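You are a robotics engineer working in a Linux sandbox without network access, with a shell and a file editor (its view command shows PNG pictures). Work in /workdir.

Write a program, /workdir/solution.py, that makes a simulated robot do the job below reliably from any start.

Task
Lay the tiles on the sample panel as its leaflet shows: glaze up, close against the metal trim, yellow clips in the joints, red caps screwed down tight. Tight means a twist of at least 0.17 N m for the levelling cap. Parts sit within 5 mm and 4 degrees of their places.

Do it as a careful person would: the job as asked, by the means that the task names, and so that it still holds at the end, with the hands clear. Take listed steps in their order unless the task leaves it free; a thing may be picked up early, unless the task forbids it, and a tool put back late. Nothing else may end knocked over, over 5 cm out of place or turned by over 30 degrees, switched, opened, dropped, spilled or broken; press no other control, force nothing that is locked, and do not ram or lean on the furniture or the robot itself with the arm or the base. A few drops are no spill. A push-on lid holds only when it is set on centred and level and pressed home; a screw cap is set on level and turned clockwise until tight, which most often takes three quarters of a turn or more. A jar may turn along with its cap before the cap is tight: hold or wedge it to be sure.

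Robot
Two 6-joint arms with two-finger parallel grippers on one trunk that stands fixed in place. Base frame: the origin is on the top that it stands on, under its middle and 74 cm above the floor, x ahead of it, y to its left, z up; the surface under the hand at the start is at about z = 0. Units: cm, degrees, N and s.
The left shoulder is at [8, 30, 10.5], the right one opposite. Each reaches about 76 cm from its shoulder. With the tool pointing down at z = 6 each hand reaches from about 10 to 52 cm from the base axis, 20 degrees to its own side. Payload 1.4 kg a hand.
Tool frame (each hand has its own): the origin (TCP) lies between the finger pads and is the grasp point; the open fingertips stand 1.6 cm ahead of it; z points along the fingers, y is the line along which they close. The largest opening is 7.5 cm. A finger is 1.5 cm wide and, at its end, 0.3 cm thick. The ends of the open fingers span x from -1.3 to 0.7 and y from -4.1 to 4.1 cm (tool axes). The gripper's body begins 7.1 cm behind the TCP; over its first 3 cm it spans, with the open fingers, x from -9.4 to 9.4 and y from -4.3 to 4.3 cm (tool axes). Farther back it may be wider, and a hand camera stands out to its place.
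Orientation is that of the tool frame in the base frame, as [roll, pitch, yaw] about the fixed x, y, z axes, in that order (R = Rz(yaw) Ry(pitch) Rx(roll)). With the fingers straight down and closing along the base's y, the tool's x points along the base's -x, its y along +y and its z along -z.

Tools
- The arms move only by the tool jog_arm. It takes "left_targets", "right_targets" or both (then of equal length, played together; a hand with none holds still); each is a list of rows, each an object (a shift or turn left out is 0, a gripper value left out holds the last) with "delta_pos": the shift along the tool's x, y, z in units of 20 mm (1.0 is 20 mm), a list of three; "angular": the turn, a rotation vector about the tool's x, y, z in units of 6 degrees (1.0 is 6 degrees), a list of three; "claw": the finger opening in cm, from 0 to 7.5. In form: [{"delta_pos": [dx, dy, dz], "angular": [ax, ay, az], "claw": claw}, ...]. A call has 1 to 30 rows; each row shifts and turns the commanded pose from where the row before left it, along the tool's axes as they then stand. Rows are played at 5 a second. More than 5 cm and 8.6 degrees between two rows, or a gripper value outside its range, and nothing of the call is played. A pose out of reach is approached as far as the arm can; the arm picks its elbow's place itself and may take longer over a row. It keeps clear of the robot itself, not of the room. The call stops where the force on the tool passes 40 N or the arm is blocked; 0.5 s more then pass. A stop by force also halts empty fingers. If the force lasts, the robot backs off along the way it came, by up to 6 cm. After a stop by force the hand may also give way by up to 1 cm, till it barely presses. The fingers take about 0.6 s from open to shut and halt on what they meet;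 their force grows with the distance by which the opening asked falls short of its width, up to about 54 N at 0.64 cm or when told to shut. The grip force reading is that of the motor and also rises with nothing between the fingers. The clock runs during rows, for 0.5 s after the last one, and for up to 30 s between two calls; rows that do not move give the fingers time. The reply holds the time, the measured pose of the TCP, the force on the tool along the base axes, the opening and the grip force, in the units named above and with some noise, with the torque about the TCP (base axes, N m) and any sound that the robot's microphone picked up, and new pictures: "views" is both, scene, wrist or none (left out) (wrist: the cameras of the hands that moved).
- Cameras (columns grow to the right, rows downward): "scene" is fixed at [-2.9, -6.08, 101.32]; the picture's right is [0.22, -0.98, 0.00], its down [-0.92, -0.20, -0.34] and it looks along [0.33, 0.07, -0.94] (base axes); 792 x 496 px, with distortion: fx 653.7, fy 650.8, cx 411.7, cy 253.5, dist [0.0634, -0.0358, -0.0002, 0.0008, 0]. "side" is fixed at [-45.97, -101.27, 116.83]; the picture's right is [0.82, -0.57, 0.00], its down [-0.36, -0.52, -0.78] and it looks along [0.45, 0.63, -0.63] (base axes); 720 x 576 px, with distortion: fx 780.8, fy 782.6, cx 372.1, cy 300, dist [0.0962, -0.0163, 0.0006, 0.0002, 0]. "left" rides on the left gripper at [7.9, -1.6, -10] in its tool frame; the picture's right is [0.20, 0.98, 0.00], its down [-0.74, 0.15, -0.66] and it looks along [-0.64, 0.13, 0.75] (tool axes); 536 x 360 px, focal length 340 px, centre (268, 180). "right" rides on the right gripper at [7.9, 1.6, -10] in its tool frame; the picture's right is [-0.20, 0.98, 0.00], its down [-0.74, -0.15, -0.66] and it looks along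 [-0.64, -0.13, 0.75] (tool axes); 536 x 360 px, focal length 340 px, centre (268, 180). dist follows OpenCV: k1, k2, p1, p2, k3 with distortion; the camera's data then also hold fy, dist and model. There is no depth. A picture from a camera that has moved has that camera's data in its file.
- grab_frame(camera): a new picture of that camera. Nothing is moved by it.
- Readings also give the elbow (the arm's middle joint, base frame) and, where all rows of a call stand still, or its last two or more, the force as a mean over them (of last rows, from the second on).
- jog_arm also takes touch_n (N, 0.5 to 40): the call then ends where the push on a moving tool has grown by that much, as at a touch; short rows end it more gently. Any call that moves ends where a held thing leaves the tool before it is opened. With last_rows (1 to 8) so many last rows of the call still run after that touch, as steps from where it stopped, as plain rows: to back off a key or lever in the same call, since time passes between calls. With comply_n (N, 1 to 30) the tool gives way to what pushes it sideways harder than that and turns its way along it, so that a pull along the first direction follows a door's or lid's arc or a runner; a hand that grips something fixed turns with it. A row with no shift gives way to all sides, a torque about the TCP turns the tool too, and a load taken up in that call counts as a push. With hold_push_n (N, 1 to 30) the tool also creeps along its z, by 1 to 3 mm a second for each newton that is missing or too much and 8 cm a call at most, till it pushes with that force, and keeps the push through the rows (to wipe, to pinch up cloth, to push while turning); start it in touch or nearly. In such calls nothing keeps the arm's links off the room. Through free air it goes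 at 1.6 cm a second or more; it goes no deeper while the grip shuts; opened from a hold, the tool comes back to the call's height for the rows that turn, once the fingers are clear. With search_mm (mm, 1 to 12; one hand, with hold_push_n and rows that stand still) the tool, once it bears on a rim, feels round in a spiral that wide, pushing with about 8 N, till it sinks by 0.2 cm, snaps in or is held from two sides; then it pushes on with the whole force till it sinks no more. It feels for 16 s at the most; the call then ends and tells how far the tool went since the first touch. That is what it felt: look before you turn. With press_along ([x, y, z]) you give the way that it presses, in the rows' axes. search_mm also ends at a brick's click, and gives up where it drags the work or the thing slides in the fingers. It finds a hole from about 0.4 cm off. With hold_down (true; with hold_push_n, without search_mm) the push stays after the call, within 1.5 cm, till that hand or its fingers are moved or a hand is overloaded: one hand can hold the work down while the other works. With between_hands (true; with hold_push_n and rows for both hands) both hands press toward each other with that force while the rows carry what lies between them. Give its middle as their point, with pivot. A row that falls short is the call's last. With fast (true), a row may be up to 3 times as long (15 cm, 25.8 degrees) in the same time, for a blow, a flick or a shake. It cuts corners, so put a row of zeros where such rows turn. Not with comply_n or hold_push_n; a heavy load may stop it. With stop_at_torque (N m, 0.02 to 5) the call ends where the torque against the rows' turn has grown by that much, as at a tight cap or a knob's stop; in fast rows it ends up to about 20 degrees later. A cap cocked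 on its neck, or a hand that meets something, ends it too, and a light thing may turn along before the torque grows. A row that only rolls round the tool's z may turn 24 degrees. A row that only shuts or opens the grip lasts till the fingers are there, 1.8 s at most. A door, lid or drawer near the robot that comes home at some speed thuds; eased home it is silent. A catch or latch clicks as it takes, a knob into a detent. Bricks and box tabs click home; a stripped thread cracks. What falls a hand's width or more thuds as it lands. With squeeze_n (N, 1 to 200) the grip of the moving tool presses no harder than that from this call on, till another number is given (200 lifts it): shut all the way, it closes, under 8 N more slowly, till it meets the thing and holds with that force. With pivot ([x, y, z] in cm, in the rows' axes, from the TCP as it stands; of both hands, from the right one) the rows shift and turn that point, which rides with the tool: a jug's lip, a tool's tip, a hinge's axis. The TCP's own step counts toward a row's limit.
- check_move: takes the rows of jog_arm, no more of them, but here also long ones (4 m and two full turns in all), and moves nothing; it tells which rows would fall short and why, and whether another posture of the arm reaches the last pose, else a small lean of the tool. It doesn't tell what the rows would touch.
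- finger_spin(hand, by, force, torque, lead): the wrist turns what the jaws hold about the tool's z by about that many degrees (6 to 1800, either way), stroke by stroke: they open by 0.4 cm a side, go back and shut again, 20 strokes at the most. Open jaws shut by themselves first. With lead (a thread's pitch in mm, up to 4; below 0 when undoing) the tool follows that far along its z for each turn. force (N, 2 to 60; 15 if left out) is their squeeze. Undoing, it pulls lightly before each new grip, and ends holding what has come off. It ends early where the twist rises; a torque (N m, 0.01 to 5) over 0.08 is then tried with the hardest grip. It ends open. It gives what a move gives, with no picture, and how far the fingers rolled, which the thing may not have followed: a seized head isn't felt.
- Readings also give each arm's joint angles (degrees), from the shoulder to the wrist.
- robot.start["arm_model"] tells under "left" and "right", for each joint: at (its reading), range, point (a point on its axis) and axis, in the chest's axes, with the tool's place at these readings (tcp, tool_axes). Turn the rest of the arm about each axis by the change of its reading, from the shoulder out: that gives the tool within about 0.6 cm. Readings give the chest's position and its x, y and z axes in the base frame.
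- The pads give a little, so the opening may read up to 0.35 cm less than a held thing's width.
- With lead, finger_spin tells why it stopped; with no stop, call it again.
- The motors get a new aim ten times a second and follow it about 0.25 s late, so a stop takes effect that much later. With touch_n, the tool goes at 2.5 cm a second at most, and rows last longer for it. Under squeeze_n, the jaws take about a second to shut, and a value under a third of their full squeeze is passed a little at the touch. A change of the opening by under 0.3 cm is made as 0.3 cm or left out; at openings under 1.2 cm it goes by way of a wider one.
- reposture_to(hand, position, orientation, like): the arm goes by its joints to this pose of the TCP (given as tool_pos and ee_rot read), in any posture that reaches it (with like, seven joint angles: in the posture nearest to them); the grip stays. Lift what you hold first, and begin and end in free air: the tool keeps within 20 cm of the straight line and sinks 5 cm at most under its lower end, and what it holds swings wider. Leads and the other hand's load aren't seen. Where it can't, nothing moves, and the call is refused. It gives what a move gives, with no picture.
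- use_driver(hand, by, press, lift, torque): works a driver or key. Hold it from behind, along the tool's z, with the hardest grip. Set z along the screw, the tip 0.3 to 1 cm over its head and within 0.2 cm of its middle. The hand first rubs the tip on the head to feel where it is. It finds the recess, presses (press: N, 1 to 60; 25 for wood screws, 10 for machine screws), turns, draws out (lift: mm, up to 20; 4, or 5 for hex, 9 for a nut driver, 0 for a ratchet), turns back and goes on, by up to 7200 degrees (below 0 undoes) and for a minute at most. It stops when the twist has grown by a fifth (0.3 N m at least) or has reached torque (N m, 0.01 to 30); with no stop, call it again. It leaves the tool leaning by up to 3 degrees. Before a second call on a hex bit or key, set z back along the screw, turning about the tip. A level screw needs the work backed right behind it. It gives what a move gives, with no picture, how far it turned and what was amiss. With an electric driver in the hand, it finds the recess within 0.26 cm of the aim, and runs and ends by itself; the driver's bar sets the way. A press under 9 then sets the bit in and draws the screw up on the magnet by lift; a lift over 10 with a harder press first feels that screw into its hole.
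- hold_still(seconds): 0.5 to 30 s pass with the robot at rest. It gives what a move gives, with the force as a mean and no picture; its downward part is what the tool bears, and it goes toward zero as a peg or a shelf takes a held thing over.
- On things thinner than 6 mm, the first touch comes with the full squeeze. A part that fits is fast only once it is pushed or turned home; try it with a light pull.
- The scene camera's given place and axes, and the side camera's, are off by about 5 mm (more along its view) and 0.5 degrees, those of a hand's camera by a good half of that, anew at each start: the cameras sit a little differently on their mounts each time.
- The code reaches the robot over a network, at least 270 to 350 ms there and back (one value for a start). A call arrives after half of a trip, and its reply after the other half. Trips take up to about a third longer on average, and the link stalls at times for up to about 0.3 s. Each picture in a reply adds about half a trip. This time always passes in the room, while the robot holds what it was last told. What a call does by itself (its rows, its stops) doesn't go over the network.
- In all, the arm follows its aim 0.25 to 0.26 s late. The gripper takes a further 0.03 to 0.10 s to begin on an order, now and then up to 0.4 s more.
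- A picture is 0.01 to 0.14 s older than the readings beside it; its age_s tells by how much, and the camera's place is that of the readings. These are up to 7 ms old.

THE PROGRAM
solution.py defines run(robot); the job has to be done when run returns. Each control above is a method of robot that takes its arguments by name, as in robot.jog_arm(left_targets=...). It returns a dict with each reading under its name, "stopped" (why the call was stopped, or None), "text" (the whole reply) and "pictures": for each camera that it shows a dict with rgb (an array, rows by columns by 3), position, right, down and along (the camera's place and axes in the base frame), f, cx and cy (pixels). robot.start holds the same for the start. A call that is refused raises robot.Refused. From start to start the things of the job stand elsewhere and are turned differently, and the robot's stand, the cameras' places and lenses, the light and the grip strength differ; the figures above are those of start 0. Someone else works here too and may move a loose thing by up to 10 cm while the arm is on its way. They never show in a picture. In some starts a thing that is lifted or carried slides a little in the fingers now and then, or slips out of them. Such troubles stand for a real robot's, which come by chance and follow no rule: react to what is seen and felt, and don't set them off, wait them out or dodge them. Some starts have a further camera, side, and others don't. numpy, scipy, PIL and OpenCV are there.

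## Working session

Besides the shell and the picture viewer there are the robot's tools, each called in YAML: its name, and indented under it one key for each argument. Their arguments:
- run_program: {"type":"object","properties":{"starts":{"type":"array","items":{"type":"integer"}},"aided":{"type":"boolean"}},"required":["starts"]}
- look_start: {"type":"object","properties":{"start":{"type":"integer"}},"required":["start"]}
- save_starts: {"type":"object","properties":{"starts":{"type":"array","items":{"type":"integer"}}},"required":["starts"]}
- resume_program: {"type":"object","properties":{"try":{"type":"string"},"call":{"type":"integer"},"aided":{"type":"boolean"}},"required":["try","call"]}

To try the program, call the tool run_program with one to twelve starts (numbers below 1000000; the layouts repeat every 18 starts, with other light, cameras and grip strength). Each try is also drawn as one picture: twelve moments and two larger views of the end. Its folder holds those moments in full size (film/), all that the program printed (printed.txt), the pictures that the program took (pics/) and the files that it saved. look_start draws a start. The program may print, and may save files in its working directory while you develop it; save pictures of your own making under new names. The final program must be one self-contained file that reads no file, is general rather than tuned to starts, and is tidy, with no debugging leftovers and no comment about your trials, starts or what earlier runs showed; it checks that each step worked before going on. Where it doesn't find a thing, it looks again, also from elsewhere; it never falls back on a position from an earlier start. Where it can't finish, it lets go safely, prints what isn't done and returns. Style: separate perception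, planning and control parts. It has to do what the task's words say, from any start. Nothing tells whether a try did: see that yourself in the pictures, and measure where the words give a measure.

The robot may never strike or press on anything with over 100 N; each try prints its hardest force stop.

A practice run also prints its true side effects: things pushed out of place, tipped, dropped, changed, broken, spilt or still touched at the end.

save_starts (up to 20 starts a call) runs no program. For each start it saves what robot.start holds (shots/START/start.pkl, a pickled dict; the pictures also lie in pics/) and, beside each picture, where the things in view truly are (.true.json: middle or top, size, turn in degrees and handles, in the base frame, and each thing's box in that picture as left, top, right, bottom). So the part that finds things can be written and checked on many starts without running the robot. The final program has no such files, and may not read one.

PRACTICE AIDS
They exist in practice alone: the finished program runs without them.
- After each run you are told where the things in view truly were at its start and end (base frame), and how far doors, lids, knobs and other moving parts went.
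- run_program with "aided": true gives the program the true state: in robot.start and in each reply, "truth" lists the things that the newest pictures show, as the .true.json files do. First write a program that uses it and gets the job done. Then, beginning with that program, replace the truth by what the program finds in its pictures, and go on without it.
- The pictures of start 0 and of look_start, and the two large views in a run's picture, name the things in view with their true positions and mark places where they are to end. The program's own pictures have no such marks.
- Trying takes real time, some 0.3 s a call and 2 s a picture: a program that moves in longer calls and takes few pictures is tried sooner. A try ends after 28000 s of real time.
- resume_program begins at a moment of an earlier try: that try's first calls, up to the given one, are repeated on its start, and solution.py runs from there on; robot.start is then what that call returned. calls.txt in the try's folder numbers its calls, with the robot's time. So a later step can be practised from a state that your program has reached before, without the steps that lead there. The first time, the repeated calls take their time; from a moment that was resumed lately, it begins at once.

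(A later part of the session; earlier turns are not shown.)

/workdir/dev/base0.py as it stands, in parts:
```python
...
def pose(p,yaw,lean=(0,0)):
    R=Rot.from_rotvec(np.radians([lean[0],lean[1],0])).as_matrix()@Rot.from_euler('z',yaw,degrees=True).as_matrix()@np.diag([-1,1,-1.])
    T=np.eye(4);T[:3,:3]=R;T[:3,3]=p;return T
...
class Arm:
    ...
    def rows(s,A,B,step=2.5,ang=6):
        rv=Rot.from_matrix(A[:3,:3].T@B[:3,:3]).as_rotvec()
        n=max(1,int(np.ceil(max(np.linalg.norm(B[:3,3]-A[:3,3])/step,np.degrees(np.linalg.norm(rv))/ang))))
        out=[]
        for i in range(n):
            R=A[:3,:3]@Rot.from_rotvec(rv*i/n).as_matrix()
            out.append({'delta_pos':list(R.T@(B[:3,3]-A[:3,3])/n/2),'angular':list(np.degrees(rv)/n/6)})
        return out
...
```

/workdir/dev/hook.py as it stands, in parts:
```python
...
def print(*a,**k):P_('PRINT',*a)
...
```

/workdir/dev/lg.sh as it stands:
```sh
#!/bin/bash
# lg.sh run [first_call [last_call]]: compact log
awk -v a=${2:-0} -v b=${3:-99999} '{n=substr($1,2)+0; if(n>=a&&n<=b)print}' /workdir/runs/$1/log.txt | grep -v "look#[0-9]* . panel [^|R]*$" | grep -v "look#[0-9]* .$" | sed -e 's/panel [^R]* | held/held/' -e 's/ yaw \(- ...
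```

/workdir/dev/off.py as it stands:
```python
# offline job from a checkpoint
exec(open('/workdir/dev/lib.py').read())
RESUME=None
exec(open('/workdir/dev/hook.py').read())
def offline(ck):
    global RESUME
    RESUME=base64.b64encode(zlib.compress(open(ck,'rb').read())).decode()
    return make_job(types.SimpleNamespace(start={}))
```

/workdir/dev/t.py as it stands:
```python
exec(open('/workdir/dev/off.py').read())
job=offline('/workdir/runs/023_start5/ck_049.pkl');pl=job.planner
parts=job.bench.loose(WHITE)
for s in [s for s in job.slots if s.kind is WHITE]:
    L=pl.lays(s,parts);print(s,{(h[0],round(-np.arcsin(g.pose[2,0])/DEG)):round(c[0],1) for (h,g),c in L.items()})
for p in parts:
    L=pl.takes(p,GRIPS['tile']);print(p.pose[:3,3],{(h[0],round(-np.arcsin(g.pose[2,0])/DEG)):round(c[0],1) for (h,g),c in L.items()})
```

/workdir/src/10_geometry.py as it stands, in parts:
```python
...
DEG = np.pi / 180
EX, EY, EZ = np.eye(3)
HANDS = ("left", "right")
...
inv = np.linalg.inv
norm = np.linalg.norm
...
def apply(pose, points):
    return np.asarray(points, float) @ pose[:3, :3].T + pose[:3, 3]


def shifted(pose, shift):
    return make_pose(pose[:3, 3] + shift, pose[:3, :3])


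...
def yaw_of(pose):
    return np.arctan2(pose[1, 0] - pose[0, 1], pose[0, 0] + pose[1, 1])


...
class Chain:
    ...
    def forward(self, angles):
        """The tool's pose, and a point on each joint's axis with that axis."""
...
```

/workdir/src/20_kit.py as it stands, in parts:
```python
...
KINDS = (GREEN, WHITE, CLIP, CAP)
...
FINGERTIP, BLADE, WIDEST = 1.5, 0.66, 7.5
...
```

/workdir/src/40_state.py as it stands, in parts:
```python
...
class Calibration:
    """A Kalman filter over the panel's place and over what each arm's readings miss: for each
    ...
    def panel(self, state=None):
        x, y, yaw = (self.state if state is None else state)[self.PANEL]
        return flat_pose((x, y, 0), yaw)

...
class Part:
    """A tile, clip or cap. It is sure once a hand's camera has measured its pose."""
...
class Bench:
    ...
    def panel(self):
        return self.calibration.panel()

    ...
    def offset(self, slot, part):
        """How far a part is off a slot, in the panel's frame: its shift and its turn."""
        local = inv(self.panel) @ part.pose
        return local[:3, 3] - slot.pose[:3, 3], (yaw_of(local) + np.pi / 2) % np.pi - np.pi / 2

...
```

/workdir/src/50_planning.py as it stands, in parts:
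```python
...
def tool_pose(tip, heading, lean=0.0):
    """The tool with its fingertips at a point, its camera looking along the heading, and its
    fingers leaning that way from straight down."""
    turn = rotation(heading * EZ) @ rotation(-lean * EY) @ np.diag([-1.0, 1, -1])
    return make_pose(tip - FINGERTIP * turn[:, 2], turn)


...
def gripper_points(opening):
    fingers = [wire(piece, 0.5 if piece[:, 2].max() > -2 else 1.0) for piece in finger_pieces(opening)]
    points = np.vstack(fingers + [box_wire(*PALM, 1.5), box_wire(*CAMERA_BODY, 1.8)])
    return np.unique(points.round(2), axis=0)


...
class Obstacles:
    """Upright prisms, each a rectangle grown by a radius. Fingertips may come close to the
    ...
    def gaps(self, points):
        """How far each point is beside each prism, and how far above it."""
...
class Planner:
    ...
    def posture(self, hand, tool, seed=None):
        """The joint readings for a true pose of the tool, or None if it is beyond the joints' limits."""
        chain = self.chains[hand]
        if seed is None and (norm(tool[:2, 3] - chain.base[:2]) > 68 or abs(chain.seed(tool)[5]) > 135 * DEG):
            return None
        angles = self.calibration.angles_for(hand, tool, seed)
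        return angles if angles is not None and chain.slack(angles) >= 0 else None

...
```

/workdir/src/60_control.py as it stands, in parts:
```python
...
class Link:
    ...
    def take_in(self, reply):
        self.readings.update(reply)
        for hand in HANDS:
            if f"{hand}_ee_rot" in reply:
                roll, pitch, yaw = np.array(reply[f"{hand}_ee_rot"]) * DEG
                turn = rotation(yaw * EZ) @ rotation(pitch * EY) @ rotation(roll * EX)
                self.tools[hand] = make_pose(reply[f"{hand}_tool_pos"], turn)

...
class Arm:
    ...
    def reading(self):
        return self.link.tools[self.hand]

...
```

View /workdir/dev/m.png

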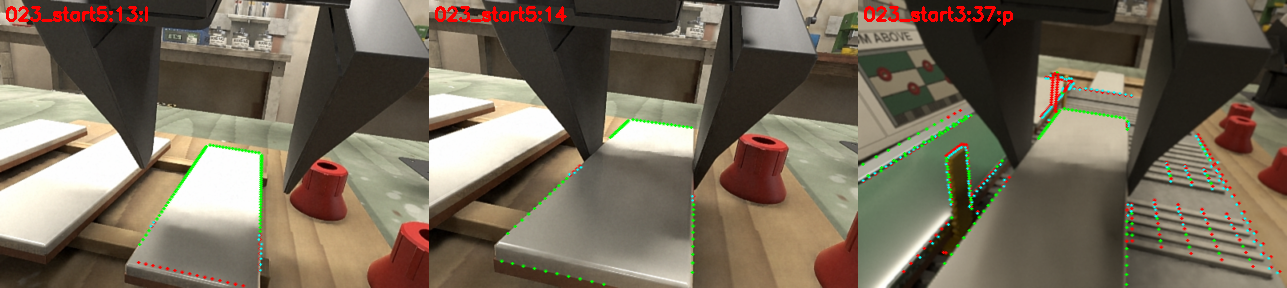

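```bash
cd /workdir && echo 'print=_print' >> dev/off.py && python dev/t.py; W=150 dev/lg.sh 023_start2 180 193;W=150 dev/lg.sh 023_start2 222 233;  W=150 dev/lg.sh 023_start8 192 204; W=150 dev/lg.sh 023_start4 174 186;
```

```text
white tile of row 1, right {('l', 8): np.float64(2.5), ('l', 16): np.float64(1.4), ('l', 24): np.float64(1.4), ('l', 32): np.float64(1.4), ('r', 8): np.float64(3.6), ('r', 16): np.float64(1.4), ('r', 24): np.float64(1.4), ('r', 32): np.float64(1.4)}
white tile of row 2, left {('l', 0): np.float64(1.4), ('l', 8): np.float64(1.4), ('l', 16): np.float64(1.4), ('l', 24): np.float64(1.4), ('l', 32): np.float64(1.5), ('l', -12): np.float64(1.4), ('r', 32): np.float64(1.3)}
white tile of row 3, right {('l', 0): np.float64(1.3), ('l', 8): np.float64(1.3), ('l', 16): np.float64(1.3), ('l', 24): np.float64(1.3), ('l', 32): np.float64(1.3), ('r', 0): np.float64(1.4), ('r', 8): np.float64(1.3), ('r', 16): np.float64(1.3), ('r', 24): np.float64(1.3), ('r', 32): np.float64(1.3)}
[ 28.63 -17.63   1.7 ] {('l', 32): np.float64(0.1), ('r', -12): np.float64(0.1)}
[ 36.88 -17.63   1.7 ] {('l', 32): np.float64(0.0), ('r', 0): np.float64(0.2), ('r', 8): np.float64(0.2), ('r', 16): np.float64(0.2), ('r', 24): np.float64(0.3), ('r', 32): np.float64(0.3), ('r', -12): np.float64(0.1)}
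[ 45.25 -17.41   1.38] {}
[180 362] look#41 l held 55/55 d [0. -0.01 -0.06 -0.39 0.5 -0.22] est-true [-0.09 -0.1 0.1] true [-8.9 -8.3 5.5] yaw -90 tilt 1
[182 366] relax lag [-0.11 0.04 -0.3 -0.02 0.04 -0.32] F [0.3, -1.5, 0.9] load at [-8.97 -8.31 3.6]
[187 372] locate white tile sd [0.02 0.02 0.02] 39/55 d [-0.09 0.] est-true [-0.09 0.05 -0.02] true [-9. -8.3 3.9] -91 ERR [-1.26 -0.72] -0.8
[190 379] advance short 0.05 lag [0.67 -0.22 -0.34 -0.3 -0.45 -0.01] F [-2.8, 1.1, 0.6]
[193 383] locate white tile sd [inf inf inf] 26/53 d [-0.19 0.01] est-true [-0.06 -0.15 -0.02] true [-8. -8.1 3.9] -90 ERR [-0.04 -0.72] -0.8
[193 383] PRINT Setback: the white tile of row 2, left is not seen where it was laid.
[193 383] relax lag [-0.17 -0.06 -0.07 0.26 0.19 0.01] F [-0.3, 0.6, -0.4] load at [-11.16 -13.75 6.16]
[224 447] look#50 l | held 59/59 d [0.15 -0.02 0.07 0.28 -0.77 0.01] est-true [-0.07 0.36 -0.12] true [-9.6 12.1 2.8] yaw -90 tilt 1
[227 457] look#51 l held 61/61 d [0.04 0.02 -0.02 -0.6 4.01 0.11] est-true [-0.05 0.03 -0.07] true [-8.9 -23.5 7.2] yaw 91 tilt 5
[229 459] look#52 l held 61/61 d [-0.03 0.01 -0.02 -0.36 3.79 -0.02] est-true [-0.01 0.04 -0.01] true [-8.8 -23.6 7.1] yaw 91 tilt 5
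[231 462] look#53 l held 61/61 d [-0.02 0.01 -0.02 -0.25 4.22 0.02] est-true [-0.07 -0.09 -0.08] true [-8.6 -23.6 7.2] yaw 90 tilt 5
[233 465] look#54 l held 68/70 d [-0.22 0.02 0.09 -0.45 7.32 -0.15] est-true [-0.01 -0.4 -0.1] true [-8.5 -23.7 7.] yaw 90 tilt 7
[233 465] PRINT Setback: the green tile does not come to its place.
[233 465] relax lag [-0.31 0.14 -1. 0.32 1.29 -0.13] F [0.5, 0.1, 10.2] load at [-8.5 -24.05 6.46]
[196 377] look#44 l | held 63/67 d [-0.36 -0.01 -0.09 -0.41 1.02 -0.4] est-true [-0.09 -0.29 -0.18] true [-9.6 12.2 3.] yaw -90 tilt 1
[198 383] look#45 l held 67/68 d [0.15 0.01 -0.02 0.13 -0.13 0.19] est-true [-0.02 -0.22 -0.02] true [-9. -23.1 7.5] yaw -90 tilt 1
[200 386] look#46 l held 68/68 d [0.04 -0. -0.03 0.28 0.68 -0.03] est-true [-0.01 -0.17 0.01] true [-8.9 -23.2 7.4] yaw -90 tilt 1
[202 388] look#47 l held 66/66 d [0.04 0.01 -0.01 -0.6 1.59 0.22] est-true [-0.02 -0.14 0.] true [-8.8 -23.3 7.3] yaw -90 tilt 2
[204 390] look#48 l held 73/74 d [-0.09 0.01 0.04 -0.19 4. 0.04] est-true [0.03 -0.26 -0.05] true [-8.7 -23.4 7.2] yaw -90 tilt 4
[204 390] PRINT Setback: the green tile does not come to its place.
[204 390] relax lag [-0.25 -0.09 -1.14 0.18 1.69 -0.32] F [-0.4, 1.7, 9.8] load at [-8.65 -23.63 6.7]
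[175 352] relax lag [0.02 0.24 -0.23 0.53 0.08 -0.3] F [0.1, -1.1, 2.6] load at [-8.99 -8.47 3.59]
[180 358] locate white tile sd [0.02 0.02 0.02] 40/57 d [-0.01 0.] est-true [-0.06 0.09 -0.02] true [-9. -8.6 3.9] -90 ERR [-1.23 -0.98] -0.1
[183 364] advance short -0.01 lag [0.57 -0.03 -0.24 -0.19 -0.34 -0.33] F [-1.5, 1.1, 0.8]
[186 368] locate white tile sd [0.02 0.02 0.02] 41/57 d [-0.18 0.] est-true [-0.01 -0.01 -0.02] true [-8. -8.5 3.9] -90 ERR [-0.18 -0.98] 0.1
[186 368] PRINT Setback: the white tile of row 2, left cannot be reached for a push.
[186 368] relax lag [0.02 0.12 0.17 0.04 -0.17 0.] F [0.4, 0.8, 0.0] load at [-11.38 -8.86 5.96]
```

```bash
cd /workdir && sed -i 's/(2 if kind==.T. else 1.5)/(2 if kind=="T" else 2.9)/' dev/hist.py && for s in 2 4 8 14; do echo "-- $s"; python dev/hist.py 023_start$s 120 200 | grep -o "^[0-9]* \|c1R([^)]*)" | tr '\n' ' ' | grep -o "[0-9]*  c1R([^)]*)" | tr '\n' ' '; echo; grep "checkpoint clip of row 1, right" runs/023_start$s/log.txt; done; python dev/tr.py runs/023_start4 139 146 | sed -e 's/ T \[.*w / w /' | cut -c1-170
```

```text
-- 2
134  c1R(-2.4 0.2 0 tilt1) 135  c1R(-2.4 0 0 tilt8) 136  c1R(-2.5 0 0 tilt8) 137  c1R(-2.5 -0.4 0 tilt8) 138  c1R(-2.5 -0.1 0) 143  c1R(0.1 -0.1 0) 147  c1R(0.1 0 0) 150  c1R(-1.2 -0.1 0) 190  c1R(0.1 -0.1 0) 
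[149 298] == checkpoint clip of row 1, right
-- 4
130  c1R(-2.5 0.2 0) 131  c1R(-2.5 -0.1 0 tilt8) 133  c1R(-2.2 -0.4 0 tilt8) 134  c1R(-2.2 -0.1 0) 139  c1R(0.1 -0.1 0) 145  c1R(-2.0 -0.1 0) 196  c1R(-2.0 -0.1 0) 
[144 288] == checkpoint clip of row 1, right
-- 8
132  c1R(-2.5 0.3 0 tilt1) 133  c1R(-2.4 0 0 tilt8) 134  c1R(-2.4 -0.1 0 tilt8) 135  c1R(-2.4 -0.4 0 tilt9) 136  c1R(-2.3 0 0) 141  c1R(0.1 0 0) 148  c1R(-1.5 -0.1 0) 197  c1R(-1.4 -0.1 0) 199  c1R(-1.3 -0.1 0) 
[147 289] == checkpoint clip of row 1, right
-- 14
128  c1R(-2.4 0.1 0) 130  c1R(-2.4 -0.2 0 tilt7) 131  c1R(-2.4 -0.1 0 tilt7) 132  c1R(-2.2 -0.3 0 tilt8) 133  c1R(-2.2 -0.1 0) 138  c1R(0.2 0 0) 141  c1R(0.1 0 0) 144  c1R(-0.6 -0.1 0) 197  c1R(0.1 -0.1 0) 
[143 295] == checkpoint clip of row 1, right
139 jog_ar l 11   t 280.0 [41.17, 4.31, 5.53] [159.2, 0.9, 88.2] lag [ 0.28 -0.06  0.19] [-0.1 -0.1  0.1] F [-1.0, 0.3, 0.2] w 0.0 38.4 
140 jog_ar l 2   t 281.2 [41.2, 4.34, 5.52] [159.7, 0.7, 88.1] lag [ 0.51 -0.09  0.2 ] [-0.3 -0.6  0.3] F [-0.6, 0.1, 0.5] w 0.0 38.3 
141 jog_ar l 2   t 282.5 [41.23, 4.33, 5.47] [160.1, 0.5, 88.1] lag [ 0.7  -0.08  0.25] [-0.5 -1.   0.3] F [-2.2, 0.8, -0.5] w 0.0 38.3 
142 jog_ar l 8   t 284.9 [40.71, 4.46, 6.76] [160.5, -0.1, 88.4] lag [ 0.1  -0.14  0.73] [-0.4 -0.6 -0. ] F [0.6, -0.5, -1.0] w 0.0 38.4 
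143 jog_ar l 9   t 287.6 [40.46, 4.43, 8.03] [159.5, 1.0, 88.3] lag [-0.05 -0.17  0.17] [-0.2 -0.1 -0.2] F [0.8, -1.0, 0.5] w 0.0 37.8 
144 grab_frame {'camera': 'left'}
145 jog_ar l 11  7.2 t 291.7 [29.52, -16.85, 7.12] [178.8, 26.1, 88.0] lag [-0.04 -0.05  0.06] [-0.1  0.2 -0.2] F [-2.6, 3.4, -1.1] w 7.18 0.1 
146 grab_frame {'camera': 'left'}
```

```bash
cd /workdir && cat >> dev/off.py <<'E'
def at_shot(run,i):
    """job with the last checkpoint's calibration and the parts as they were after shot i"""
    import glob
    s=pickle.load(open('/workdir/runs/%s/shots.pkl'%run,'rb'))[i]
    ck=[f for f in sorted(glob.glob('/workdir/runs/%s/ck_*.pkl'%run)) if int(f[-7:-4])<=s['call']][-1]
    job=offline(ck);b=job.bench;b.calibration.state[Calibration.PANEL]=s['panel'][0,3],s['panel'][1,3],yaw_of(s['panel'])
    b.parts=[]
    for sl in job.slots:sl.part=None
    for n,p,su,laid,h in s['after']:
        q=Part({k.name:k for k in KINDS}[n],p,su);q.held=h;b.parts.append(q)
        if laid:
            sl=min((x for x in job.slots if x.kind is q.kind),key=lambda x:norm((b.panel@x.pose-p)[:3,3]));sl.part,q.slot=q,sl
        if h:a=job.arms[s['hand']];a.load,a.in_hand=q,s['in_hand']
    job.link.take_in(s['reply'])
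    return job,s
E
grep -n "^\[186 " runs/023_start4/log.txt | head -2 | cut -c1-80; cat > dev/t.py <<'E'
exec(open('/workdir/dev/off.py').read())
import re
n=int(re.search(r'\[186 \d+\] look#(\d+)',open('/workdir/runs/023_start4/log.txt').read())[1])
job,s=at_shot('023_start4',n);pl=job.planner
slot=job.slots[4];part=slot.part;panel=job.bench.panel;print(slot,job.bench.offset(slot,part))
ob=Obstacles(job.bench,[part]);d=panel[:3,1];contact=part.pose[:3,3]-7.5*d
for turn,lean in itertools.product((90,-90),(0,8,16,24,-12)):
    h=np.arctan2(d[1],d[0])+turn*DEG;tip=contact+(0.2+BLADE*abs(np.sin(lean*DEG)))*EZ-0.38*d;tool=tool_pose(tip,h,lean*DEG)
    P=apply(shifted(tool,-0.6*d),gripper_points(0.0));be,ab=ob.gaps(P);g=np.maximum(np.where(be>0,be,-9),ab+ob.rows[:,8]);i,j=np.unravel_index(g.argmin(),g.shape)
    print(turn,lean,[pl.posture(hd,tool) is not None for hd in HANDS],g.min(),apply(inv(panel),P[i]),apply(inv(panel),np.r_[ob.rows[j,:2],0]),ob.rows[j,4:])
E
python dev/t.py; for a in "5 140 153" "8 262 280" "9 236 256"; do set -- $a; echo "--- $1"; W=150 dev/lg.sh 023_start$1 $2 $3; done
```

```text
99:[186 368] look#42 l panel 194/197 corr [-0.02 -0.01 0.02 -0.01 -0.03 0.01]
100:[186 368] locate white tile sd [0.02 0.02 0.02] 41/57 d [-0.18 0.] est-true 
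white tile of row 2, left (array([-0.18, -0.98,  0.  ]), np.float64(0.0015579121894222503))
90 0 [False, False] -1.9699998 [ -7.35 -17.74   6.06] [ -8.67 -20.19   0.  ] [0.   0.   2.8  8.03 0.  ]
90 8 [False, False] -1.6191125 [ -7.74 -17.73   6.41] [ -8.67 -20.19   0.  ] [0.   0.   2.8  8.03 0.  ]
90 16 [False, False] -1.5923524 [ -7.37 -17.73   6.44] [ -8.67 -20.19   0.  ] [0.   0.   2.8  8.03 0.  ]
90 24 [False, False] -1.4087367 [ -7.49 -17.68   6.62] [ -8.67 -20.19   0.  ] [0.   0.   2.8  8.03 0.  ]
90 -12 [False, False] -2.2768574 [ -7.76 -17.64   5.75] [ -8.67 -20.19   0.  ] [0.   0.   2.8  8.03 0.  ]
-90 0 [True, False] -3.5899997 [ -8.67 -17.44   4.44] [ -8.67 -20.19   0.  ] [0.   0.   2.8  8.03 0.  ]
-90 8 [True, False] -3.5978827 [ -8.77 -17.44   4.43] [ -8.67 -20.19   0.  ] [0.   0.   2.8  8.03 0.  ]
-90 16 [True, True] -3.621378 [ -8.87 -17.44   4.41] [ -8.67 -20.19   0.  ] [0.   0.   2.8  8.03 0.  ]
-90 24 [True, True] -3.660028 [ -8.94 -17.44   4.37] [ -8.67 -20.19   0.  ] [0.   0.   2.8  8.03 0.  ]
-90 -12 [False, False] -3.3332567 [ -8.49 -17.44   4.7 ] [ -8.67 -20.19   0.  ] [0.   0.   2.8  8.03 0.  ]
--- 5
[143 294] locate clip sd [0.02 0.02 0.02] 63/77 d [0.11 -0.04] est-true [0.03 0.06 0.03] true [-7.7 -4.7 5.1] -90 ERR [-2.49 -0.04] 0.2
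[147 303] advance short 0.20 lag [0.63 -0.08 0.17 -0.18 -0.8 -0.21] F [-1.8, 0.6, -0.1]
[150 308] locate clip sd [0.02 0.02 0.02] 39/52 d [-0.01 0.02] est-true [0.01 0.08 0.03] true [-5.2 -4.7 5.1] -90 ERR [-0.01 -0.02] 0.3
[150 308] == checkpoint clip of row 1, left
[151 315] take clip right [16.53 22.28 0.4] lean 20 w 0.2
[153 324] PRINT Setback: the right hand is held up.
[153 324] relax lag [-2.27 0.8 -0.9 -0.85 -0.62 3.87] F [0.7, -0.2, -0.2] load at [-27.49 -4.07 6.76]
--- 8
[263 510] look#60 l held 65/71 d [0.03 0.01 -0.07 0.03 -0.55 -0.01] est-true [-0.1 0.07 0.17] true [-12.9 -10.4 6.7] -90
[271 524] locate clip sd [0.02 0.02 0.02] 67/83 d [0. -0.05] est-true [0.02 0.05 0.03] true [-13.1 -10.7 5.1] -90 ERR [-2.6 -0.05] 0.4
[274 531] advance short 0.02 lag [0.32 -0.05 0.09 -0.25 0.14 0.06] F [-0.1, 1.2, -0.1]
[277 536] locate clip sd [0.02 0.03 0.02] 32/54 d [0.17 0.01] est-true [-0.01 0.07 0.03] true [-10.3 -10.7 5.1] -90 ERR [0.17 -0.03] 3.5
[277 536] == checkpoint clip of row 2, left
[278 543] take clip right [14.37 22.33 -0.] lean -0 w 0.2
[280 552] PRINT Setback: the right hand is held up.
[280 552] relax lag [-3.04 1.13 -0.88 -0.96 -0.46 4.68] F [-0.3, -0.9, -0.7] load at [-29.64 5.06 6.44]
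--- 9
[237 482] locate clip sd [0.02 0.02 0.02] 61/84 d [0.07 -0.04] est-true [0.09 0.06 0.03] true [-13.1 -10.7 5.1] 90 ERR [-2.53 -0.04] -0.3
[240 489] advance short 0.04 lag [0.3 -0.01 0.17 -0.43 -0.48 -0.12] F [-1.6, 0.4, 1.1]
[243 495] locate clip sd [0.02 0.03 0.02] 35/53 d [0.16 -0.04] est-true [0.08 0.02 0.03] true [-10.4 -10.7 5.1] 90 ERR [0.16 -0.08] 0.2
[243 495] == checkpoint clip of row 2, left
[243 495] take clip left [18.69 12.68 1.12] lean -60 w 0.2
[245 500] measure clip True 72/81 d [0.3 0.06 0.04 -1.92 -3.07 0.] est-true [0.39 0.03 -0.11] true [-31.1 -11.6 0.9] yaw 170 tilt 100 tilt 101
[250 508] look#56 l panel 52/83 REJ corr [-0. -0.02 0. -0.11 0. -0.02] | held 43/48 d [0.1 0.04 -0.11 0.01 0.72 0.1] est-true [0.19 0.03 0.] true [-31
[253 518] relax lag [-0.07 0.1 -0.66 0.14 0.1 -0.18] F [0.3, -0.8, 3.5] load at [-37.3 -25.9 1.02]
[256 522] put aside clip [10.47 -1.26 1.07] tilt 38
[256 522] PRINT Setback: no clear path is found.
[256 522] relax lag [-0.12 -0.04 0.31 -0.35 -0.02 -0.08] F [-0.4, 1.3, -0.8] load at [-37.16 -25.8 3.73]
```

```bash
cd /workdir && python dev/tr.py runs/023_start8 278 281 x | sed -e 's/ T \[.*w / w /' | cut -c1-330;  cat > dev/t.py <<'E'
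exec(open('/workdir/dev/off.py').read())
def seg(p,a,b):
    s=np.clip((p-a)@(b-a)/norm(b-a)**2,0,1);return norm(p-a-np.outer(s,b-a),axis=1)
for run,ck,calls in(('023_start8','277',(278,280)),('023_start5','150',(151,153,163,168))):
    job=offline('/workdir/runs/%s/ck_%s.pkl'%(run,ck))
    for n,c,k,r,cm in pickle.load(open('/workdir/runs/%s/trace.pkl'%run,'rb')):
        if c=='jog_arm':job.link.take_in(r)
        if n in calls:
            R,L=job.arms['right'],job.arms['left'];pr=R.chain.forward(R.angles)[1];pl=L.chain.forward(L.angles)[1]
            G=apply(R.reading,gripper_points(3.0))
            print(run,n,R.reading[:3,3],yaw_of(R.reading@np.diag([-1,1,-1,1]))/DEG,R.angles/DEG)
            for nm,a,b in(('col',pl[0]*(1,1,0),pl[1]),('upper',pl[1],pl[2]),('fore',pl[2],pl[3])):
                d=seg(G,a,b);print('  ',nm,'grip %.1f'%d.min(),gripper_points(3.0)[d.argmin()],'joints',seg(pr[2:],a,b))
print(pl,pr)
E
python dev/t.py
```

```text
278 jog_ar l 27   t 543.1 [17.07, 51.26, 22.32] [179.7, 38.5, -118.3] lag [ 0.19 -0.07  0.02] [-0.5  0.   0.1] F [0.5, 1.3, 0.9] w 0.0 36.1 
    []
279 jog_ar r 30  3.0 t 550.0 [28.83, 13.0, 11.44] [-164.1, 7.8, -63.2] lag [0.29 0.08 0.06] [-0.4  0.   0.2] F [-1.2, -3.2, -0.9] w 3.0 0.1 
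    []
280 jog_ar r 8   t 552.0 [17.31, 19.54, 8.01] [-165.3, 4.1, -41.5] lag [-4.35  1.62 -1.26] [-1.4 -0.7  6.7] F [-0.3, -0.9, -0.7] w 3.0 0.1 
    ['right hand out of reach, approached as far as the arm can: row 6 (row 6: the arm would meet the other arm; short by 2.9 cm and 4.0 degrees)', 'the right forearm leant on something, up to 5 N']
281 jog_ar r 5   t 553.8 [19.62, 18.46, 8.18] [-165.2, 4.4, -45.2] lag [-2.31  1.08 -0.17] [-0.3 -0.1  3.7] F [0.0, 1.8, 0.2] w 3.0 0.0 
    []
023_start8 278 [ 17.33 -51.33  22.43] -62.39457242731748 [-62.4 -27.5 107.5  62.2  89.5   0.2]
   col grip 70.2 [  9.6   3.2 -12.6] joints [57.98 80.69 85.91 83.36]
   upper grip 58.5 [  9.6   3.2 -12.6] joints [41.53 63.79 70.62 69.36]
   fore grip 58.5 [  9.6   3.2 -12.6] joints [41.53 63.79 70.62 69.36]
023_start8 280 [17.31 19.54  8.01] 137.97091880935713 [ 82.9  49.7  45.   70.8  95.  -55.8]
   col grip 9.2 [-9.4  -2.15 -7.1 ] joints [43.35 26.35 18.49 17.17]
   upper grip 6.1 [ -9.4   0.  -10.1] joints [30.23 11.3   9.54 10.91]
   fore grip 17.1 [ -9.4    3.44 -10.1 ] joints [30.23 11.58 13.94 17.09]
023_start5 151 [ 17.28 -51.39  22.58] -62.43433518540901 [-62.  -27.4 107.1  62.4  90.3   0.3]
   col grip 70.2 [  9.6   3.2 -12.6] joints [58.04 80.69 85.88 83.35]
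   upper grip 58.9 [  9.6   3.2 -12.6] joints [41.95 64.1  70.92 69.7 ]
   fore grip 58.9 [  9.6   3.2 -12.6] joints [41.95 64.1  70.92 69.7 ]
023_start5 153 [18.79 21.43  9.31] 158.15589371695742 [ 83.7  50.6  42.9  70.6 100.  -75.8]
   col grip 8.2 [-9.4 -4.3 -7.1] joints [42.92 26.24 18.34 16.88]
   upper grip 5.0 [ -9.4  -4.3 -10.1] joints [30.31 10.82  8.87 10.43]
   fore grip 17.4 [ -9.4   -1.72 -10.1 ] joints [30.31 11.09 13.3  16.77]
023_start5 163 [16.23 25.14  7.86] 80.34034470902004 [80.9 50.8 45.  53.1 94.5 -0.7]
   col grip 8.1 [-6.07  2.85 -3.95] joints [43.03 25.92 19.28 16.27]
   upper grip 6.3 [-6.88  4.3  -7.1 ] joints [30.69 12.9  11.46 11.3 ]
   fore grip 17.4 [ -9.4   4.3 -10.1] joints [30.69 13.44 14.83 18.41]
023_start5 168 [10.85  4.69  3.58] -28.871795262163197 [ 87.9   3.1 125.8  34.4 115.8 113. ]
   col grip 22.2 [ 9.6  3.2 -9. ] joints [64.02 38.81 31.16 33.04]
   upper grip 20.0 [  9.6   3.2 -12.6] joints [47.85 26.5  23.31 27.79]
   fore grip 23.8 [  8.05   3.2  -12.6 ] joints [47.85 26.5  24.   29.06]
[[ 6.01 30.    6.4 ]
 [ 6.97 31.75 10.49]
 [ 1.05 20.91 33.82]
 [12.13 41.22 43.87]
 [15.81 47.97 40.5 ]
 [15.34 47.17 35.28]] [[  6.01 -30.     6.4 ]
 [  6.08 -28.    10.49]
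 [  6.14 -26.58  36.86]
 [  6.97  -3.76  26.14]
 [  7.19   2.14  20.18]
 [  8.61  -0.78  16.  ]]
```

```bash
cd /workdir && cat > dev/films.py <<'E'
# films.py out run:time_or_index ... : full-size film moments nearest to a time
import sys,glob,re,cv2,numpy as np
ims=[]
for a in sys.argv[2:]:
    r,t=a.split(':');fs=sorted(glob.glob('/workdir/runs/%s/film/*'%r));print([f.split('/')[-1] for f in fs] if t=='?' else '')
    if t!='?':ims.append(cv2.resize(cv2.imread(fs[int(t)]),(640,400)))
if ims:
    c=int(sys.argv[1]);ims+=[0*ims[0]]*(-len(ims)%c);cv2.imwrite('/workdir/dev/m.png',np.vstack([np.hstack(ims[i:i+c]) for i in range(0,len(ims),c)]))
E
python dev/films.py 2 023_start8:? 023_start9:?
```

```text
['00_0s.png', '01_36s.png', '02_62s.png', '03_106s.png', '04_152s.png', '05_195s.png', '06_280s.png', '07_349s.png', '08_460s.png', '09_620s.png', '10_675s.png', '11_757s.png']
['00_0s.png', '01_40s.png', '02_64s.png', '03_99s.png', '04_141s.png', '05_179s.png', '06_258s.png', '07_326s.png', '08_451s.png', '09_559s.png', '10_567s.png', '11_576s.png']
```

```bash
cd /workdir && ls src dev && wc -l src/* && cat src/20_kit*
```

```text
dev:
ba.py
ba0.pkl
ba1.pkl
ba2.py
base0.py
build.py
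crop.py
ed.py
edge_rows.pkl
films.py
fing.pkl
fing.py
fing2.py
g.py
h.py
hist.py
hook.py
jl.py
kfit.py
kfit2.py
kin.py
l15.png
leaf.py
leafs.png
lg.sh
lib.py
m.png
m2.png
mont.py
mont0.png
mont1.png
mont2.png
mt.py
off.py
sh.py
shape.py
shape2.py
t.py
t_blob.py
t_col.py
t_edge.py
t_held.py
t_plan.py
t_scene.py
t_slide.py
t_tile.py
tab.py
tr.py
u.py
x1.py
x2.py
x3.py
zoom.py

src:
10_geometry.py
20_kit.py
30_vision.py
35_finders.py
40_state.py
50_planning.py
60_control.py
70_job.py
   194 src/10_geometry.py
   109 src/20_kit.py
   330 src/30_vision.py
   230 src/35_finders.py
   434 src/40_state.py
   372 src/50_planning.py
   255 src/60_control.py
   402 src/70_job.py
  2326 total
# ======================================================================================
# The kit, the leaflet and the gripper
# ======================================================================================

# The panel's frame: origin under the inner corner of the trim, at the height of the bench,
# x towards the far trim and y towards the left trim.
BOARD_TOP, RACK_TOP, SLAB_TOP, RIB_TOP, TRIM_TOP = 0.9, 1.7, 3.13, 3.43, 4.4
PANEL_LOW, PANEL_HIGH = np.array([-18.6, -31.75, BOARD_TOP]), np.array([1.3, 1.25, SLAB_TOP])
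PANEL_MIDDLE = np.r_[(PANEL_LOW + PANEL_HIGH)[:2] / 2, RIB_TOP]
BOARD = np.array([-27.7, -57.25, 0]), np.array([2.3, 26.75, BOARD_TOP])
RACKS, RACK_PLACES = (12.25, -42.75), (-1.1, -9.3, -17.5)
RAILS = [(np.array([-20.5, y - 0.6, 0]), np.array([1.8, y + 0.6, RACK_TOP])) for y in np.add.outer(RACKS, (-5, 5)).ravel()]
TRIMS = (((0, -31.42, SLAB_TOP), (1, 1, TRIM_TOP)), ((-18.07, 0, SLAB_TOP), (1, 1, TRIM_TOP)))
RIB_ENDS, RIB_WIDTH, RIB_PITCH = (-18.07, -0.08), 0.36, 0.75
RIBS = np.concatenate([np.linspace(*group) for group in (
    (-0.28, -3.09, 5), (-6.08, -9.10, 5), (-12.08, -18.40, 8), (-21.39, -24.40, 5), (-27.40, -31.04, 6))])
LANES = (-4.6, -10.6, -19.9, -25.9)

# Each part's frame has its origin in the middle of its underside, with z up.
TILE = np.array([5.0, 15.0, 0.9])
GLAZE_START, GLAZE_ROUNDING = 0.58, 0.05
TILE_TOP = RIB_TOP + TILE[2]
FOOT = np.array([3.6, 2.4, 0.15])
STEM = np.array([0.2, 1.0, 4.0])
CAP_HEIGHT, SKIRT_RADIUS, SKIRT_RIM, NECK_RADIUS, NECK_START, BORE_RADIUS = 3.0, 1.88, 0.3, 1.25, 1.5, 0.62
STEM_TOP = SLAB_TOP + STEM[2]
THREAD_START, THREAD_PITCH = 5.2, 0.3
JOINT, TRIM_GAP = 0.3, 0.03


def standing(size):
    return np.array([-size[0] / 2, -size[1] / 2, 0]), np.array([size[0] / 2, size[1] / 2, size[2]])


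class Kind:
    """A sort of part: its colour, its convex pieces, and the boxes that hide what is behind it."""

    def __init__(self, name, shape, colour, pieces, boxes):
        self.name, self.shape, self.colour, self.pieces, self.boxes = name, shape, colour, pieces, boxes
        self.corners = np.vstack(pieces)
        self.count, self.edge_noise = (3, 2.0) if shape == "tile" else (4, 1.2)
        self.middle = np.array([0, 0, 0.4 * self.corners[:, 2].max()])


GREEN, WHITE = (Kind(f"{colour} tile", "tile", colour, [box(*standing(TILE))], [standing(TILE)])
                for colour in ("green", "white"))
CLIP = Kind("clip", "clip", "yellow", [box(*standing(FOOT)), box(*standing(STEM))], [standing(FOOT), standing(STEM)])
CAP = Kind("cap", "cap", "red",
           [np.vstack([ring(SKIRT_RADIUS, 0), ring(SKIRT_RADIUS, SKIRT_RIM), ring(NECK_RADIUS, NECK_START)]),
            np.vstack([ring(NECK_RADIUS, NECK_START), ring(NECK_RADIUS, CAP_HEIGHT)])],
           [standing((3.6, 3.6, 1.0)), standing((2.5, 2.5, CAP_HEIGHT))])
KINDS = (GREEN, WHITE, CLIP, CAP)


def footprint(kind):
    """Points spread under a standing part."""
    reach = kind.corners.max(0)
    return np.array([(x, y, 0) for x in np.linspace(-reach[0], reach[0], 5)
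                     for y in np.linspace(-reach[1], reach[1], 15 if kind.shape == "tile" else 5)])


class Slot:
    """The place of one part on the panel."""

    def __init__(self, kind, row, column, position, under=None):
        self.kind, self.row, self.column, self.pose = kind, row, column, make_pose(position)
        self.under, self.part, self.done = under, None, False

    def beneath(self):
        return [] if self.under is None else [self.under.part]

    def __str__(self):
        return f"{self.kind.name} of row {self.row + 1}, {HANDS[self.column]}"


def leaflet():
    """The slots in the leaflet's order: chequered rows from the far trim on, each followed
    by the two clips of its joint, and last a cap for each clip."""
    slots, caps = [], []
    for row in range(3):
        x = -TRIM_GAP - TILE[0] / 2 - row * (TILE[0] + JOINT)
        for column in range(2):
            y = -TRIM_GAP - TILE[1] / 2 - column * (TILE[1] + JOINT)
            slots.append(Slot((GREEN, WHITE)[(row + column) % 2], row, column, (x, y, RIB_TOP)))
        for column in range(2 if row < 2 else 0):
            joint = x - (TILE[0] + JOINT) / 2, LANES[2 * column + row]
            slots.append(Slot(CLIP, row, column, (*joint, SLAB_TOP)))
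            caps.append(Slot(CAP, row, column, (*joint, TILE_TOP), under=slots[-1]))
    return slots + caps


# A finger in the tool's frame, y counted outward from its pad: the corners of its outline
# as the hand's camera sees it, and its sections as (z, least x, thickness there, greatest thickness).
FINGERTIP, BLADE, WIDEST = 1.5, 0.66, 7.5
FINGER_OUTLINE = np.array([(-3.74, 0.15, -2.13), (-0.62, -0.01, 1.40), (0.65, 0.02, 1.50),
                           (0.65, 0.29, 1.50), (0.66, 0.77, -1.21), (0.64, 2.07, -4.26)])
FINGER_SECTIONS = ((FINGERTIP, -0.62, 0.3, 0.3), (-1.2, -2.95, 0.5, 0.8), (-2.2, -3.85, 0.6, 1.2),
                   (-5.0, -7.4, 1.8, 2.45), (-7.1, -9.4, 2.6, 2.6))
PALM = (-9.4, -4.3, -10.1), (0.7, 4.3, -7.1)
CAMERA_BODY = (6.5, -3.2, -12.6), (9.6, 3.2, -9.0)


def finger_pieces(opening):
    """The convex pieces of both fingers."""
    sections = [np.array([(BLADE, 0, z), (BLADE, thick, z), (back, thin, z), (back, 0, z)]) + opening / 2 * EY
                for z, back, thin, thick in FINGER_SECTIONS]
    return [np.vstack(pair) * (1, side, 1) for side in (1, -1) for pair in zip(sections, sections[1:])]
```

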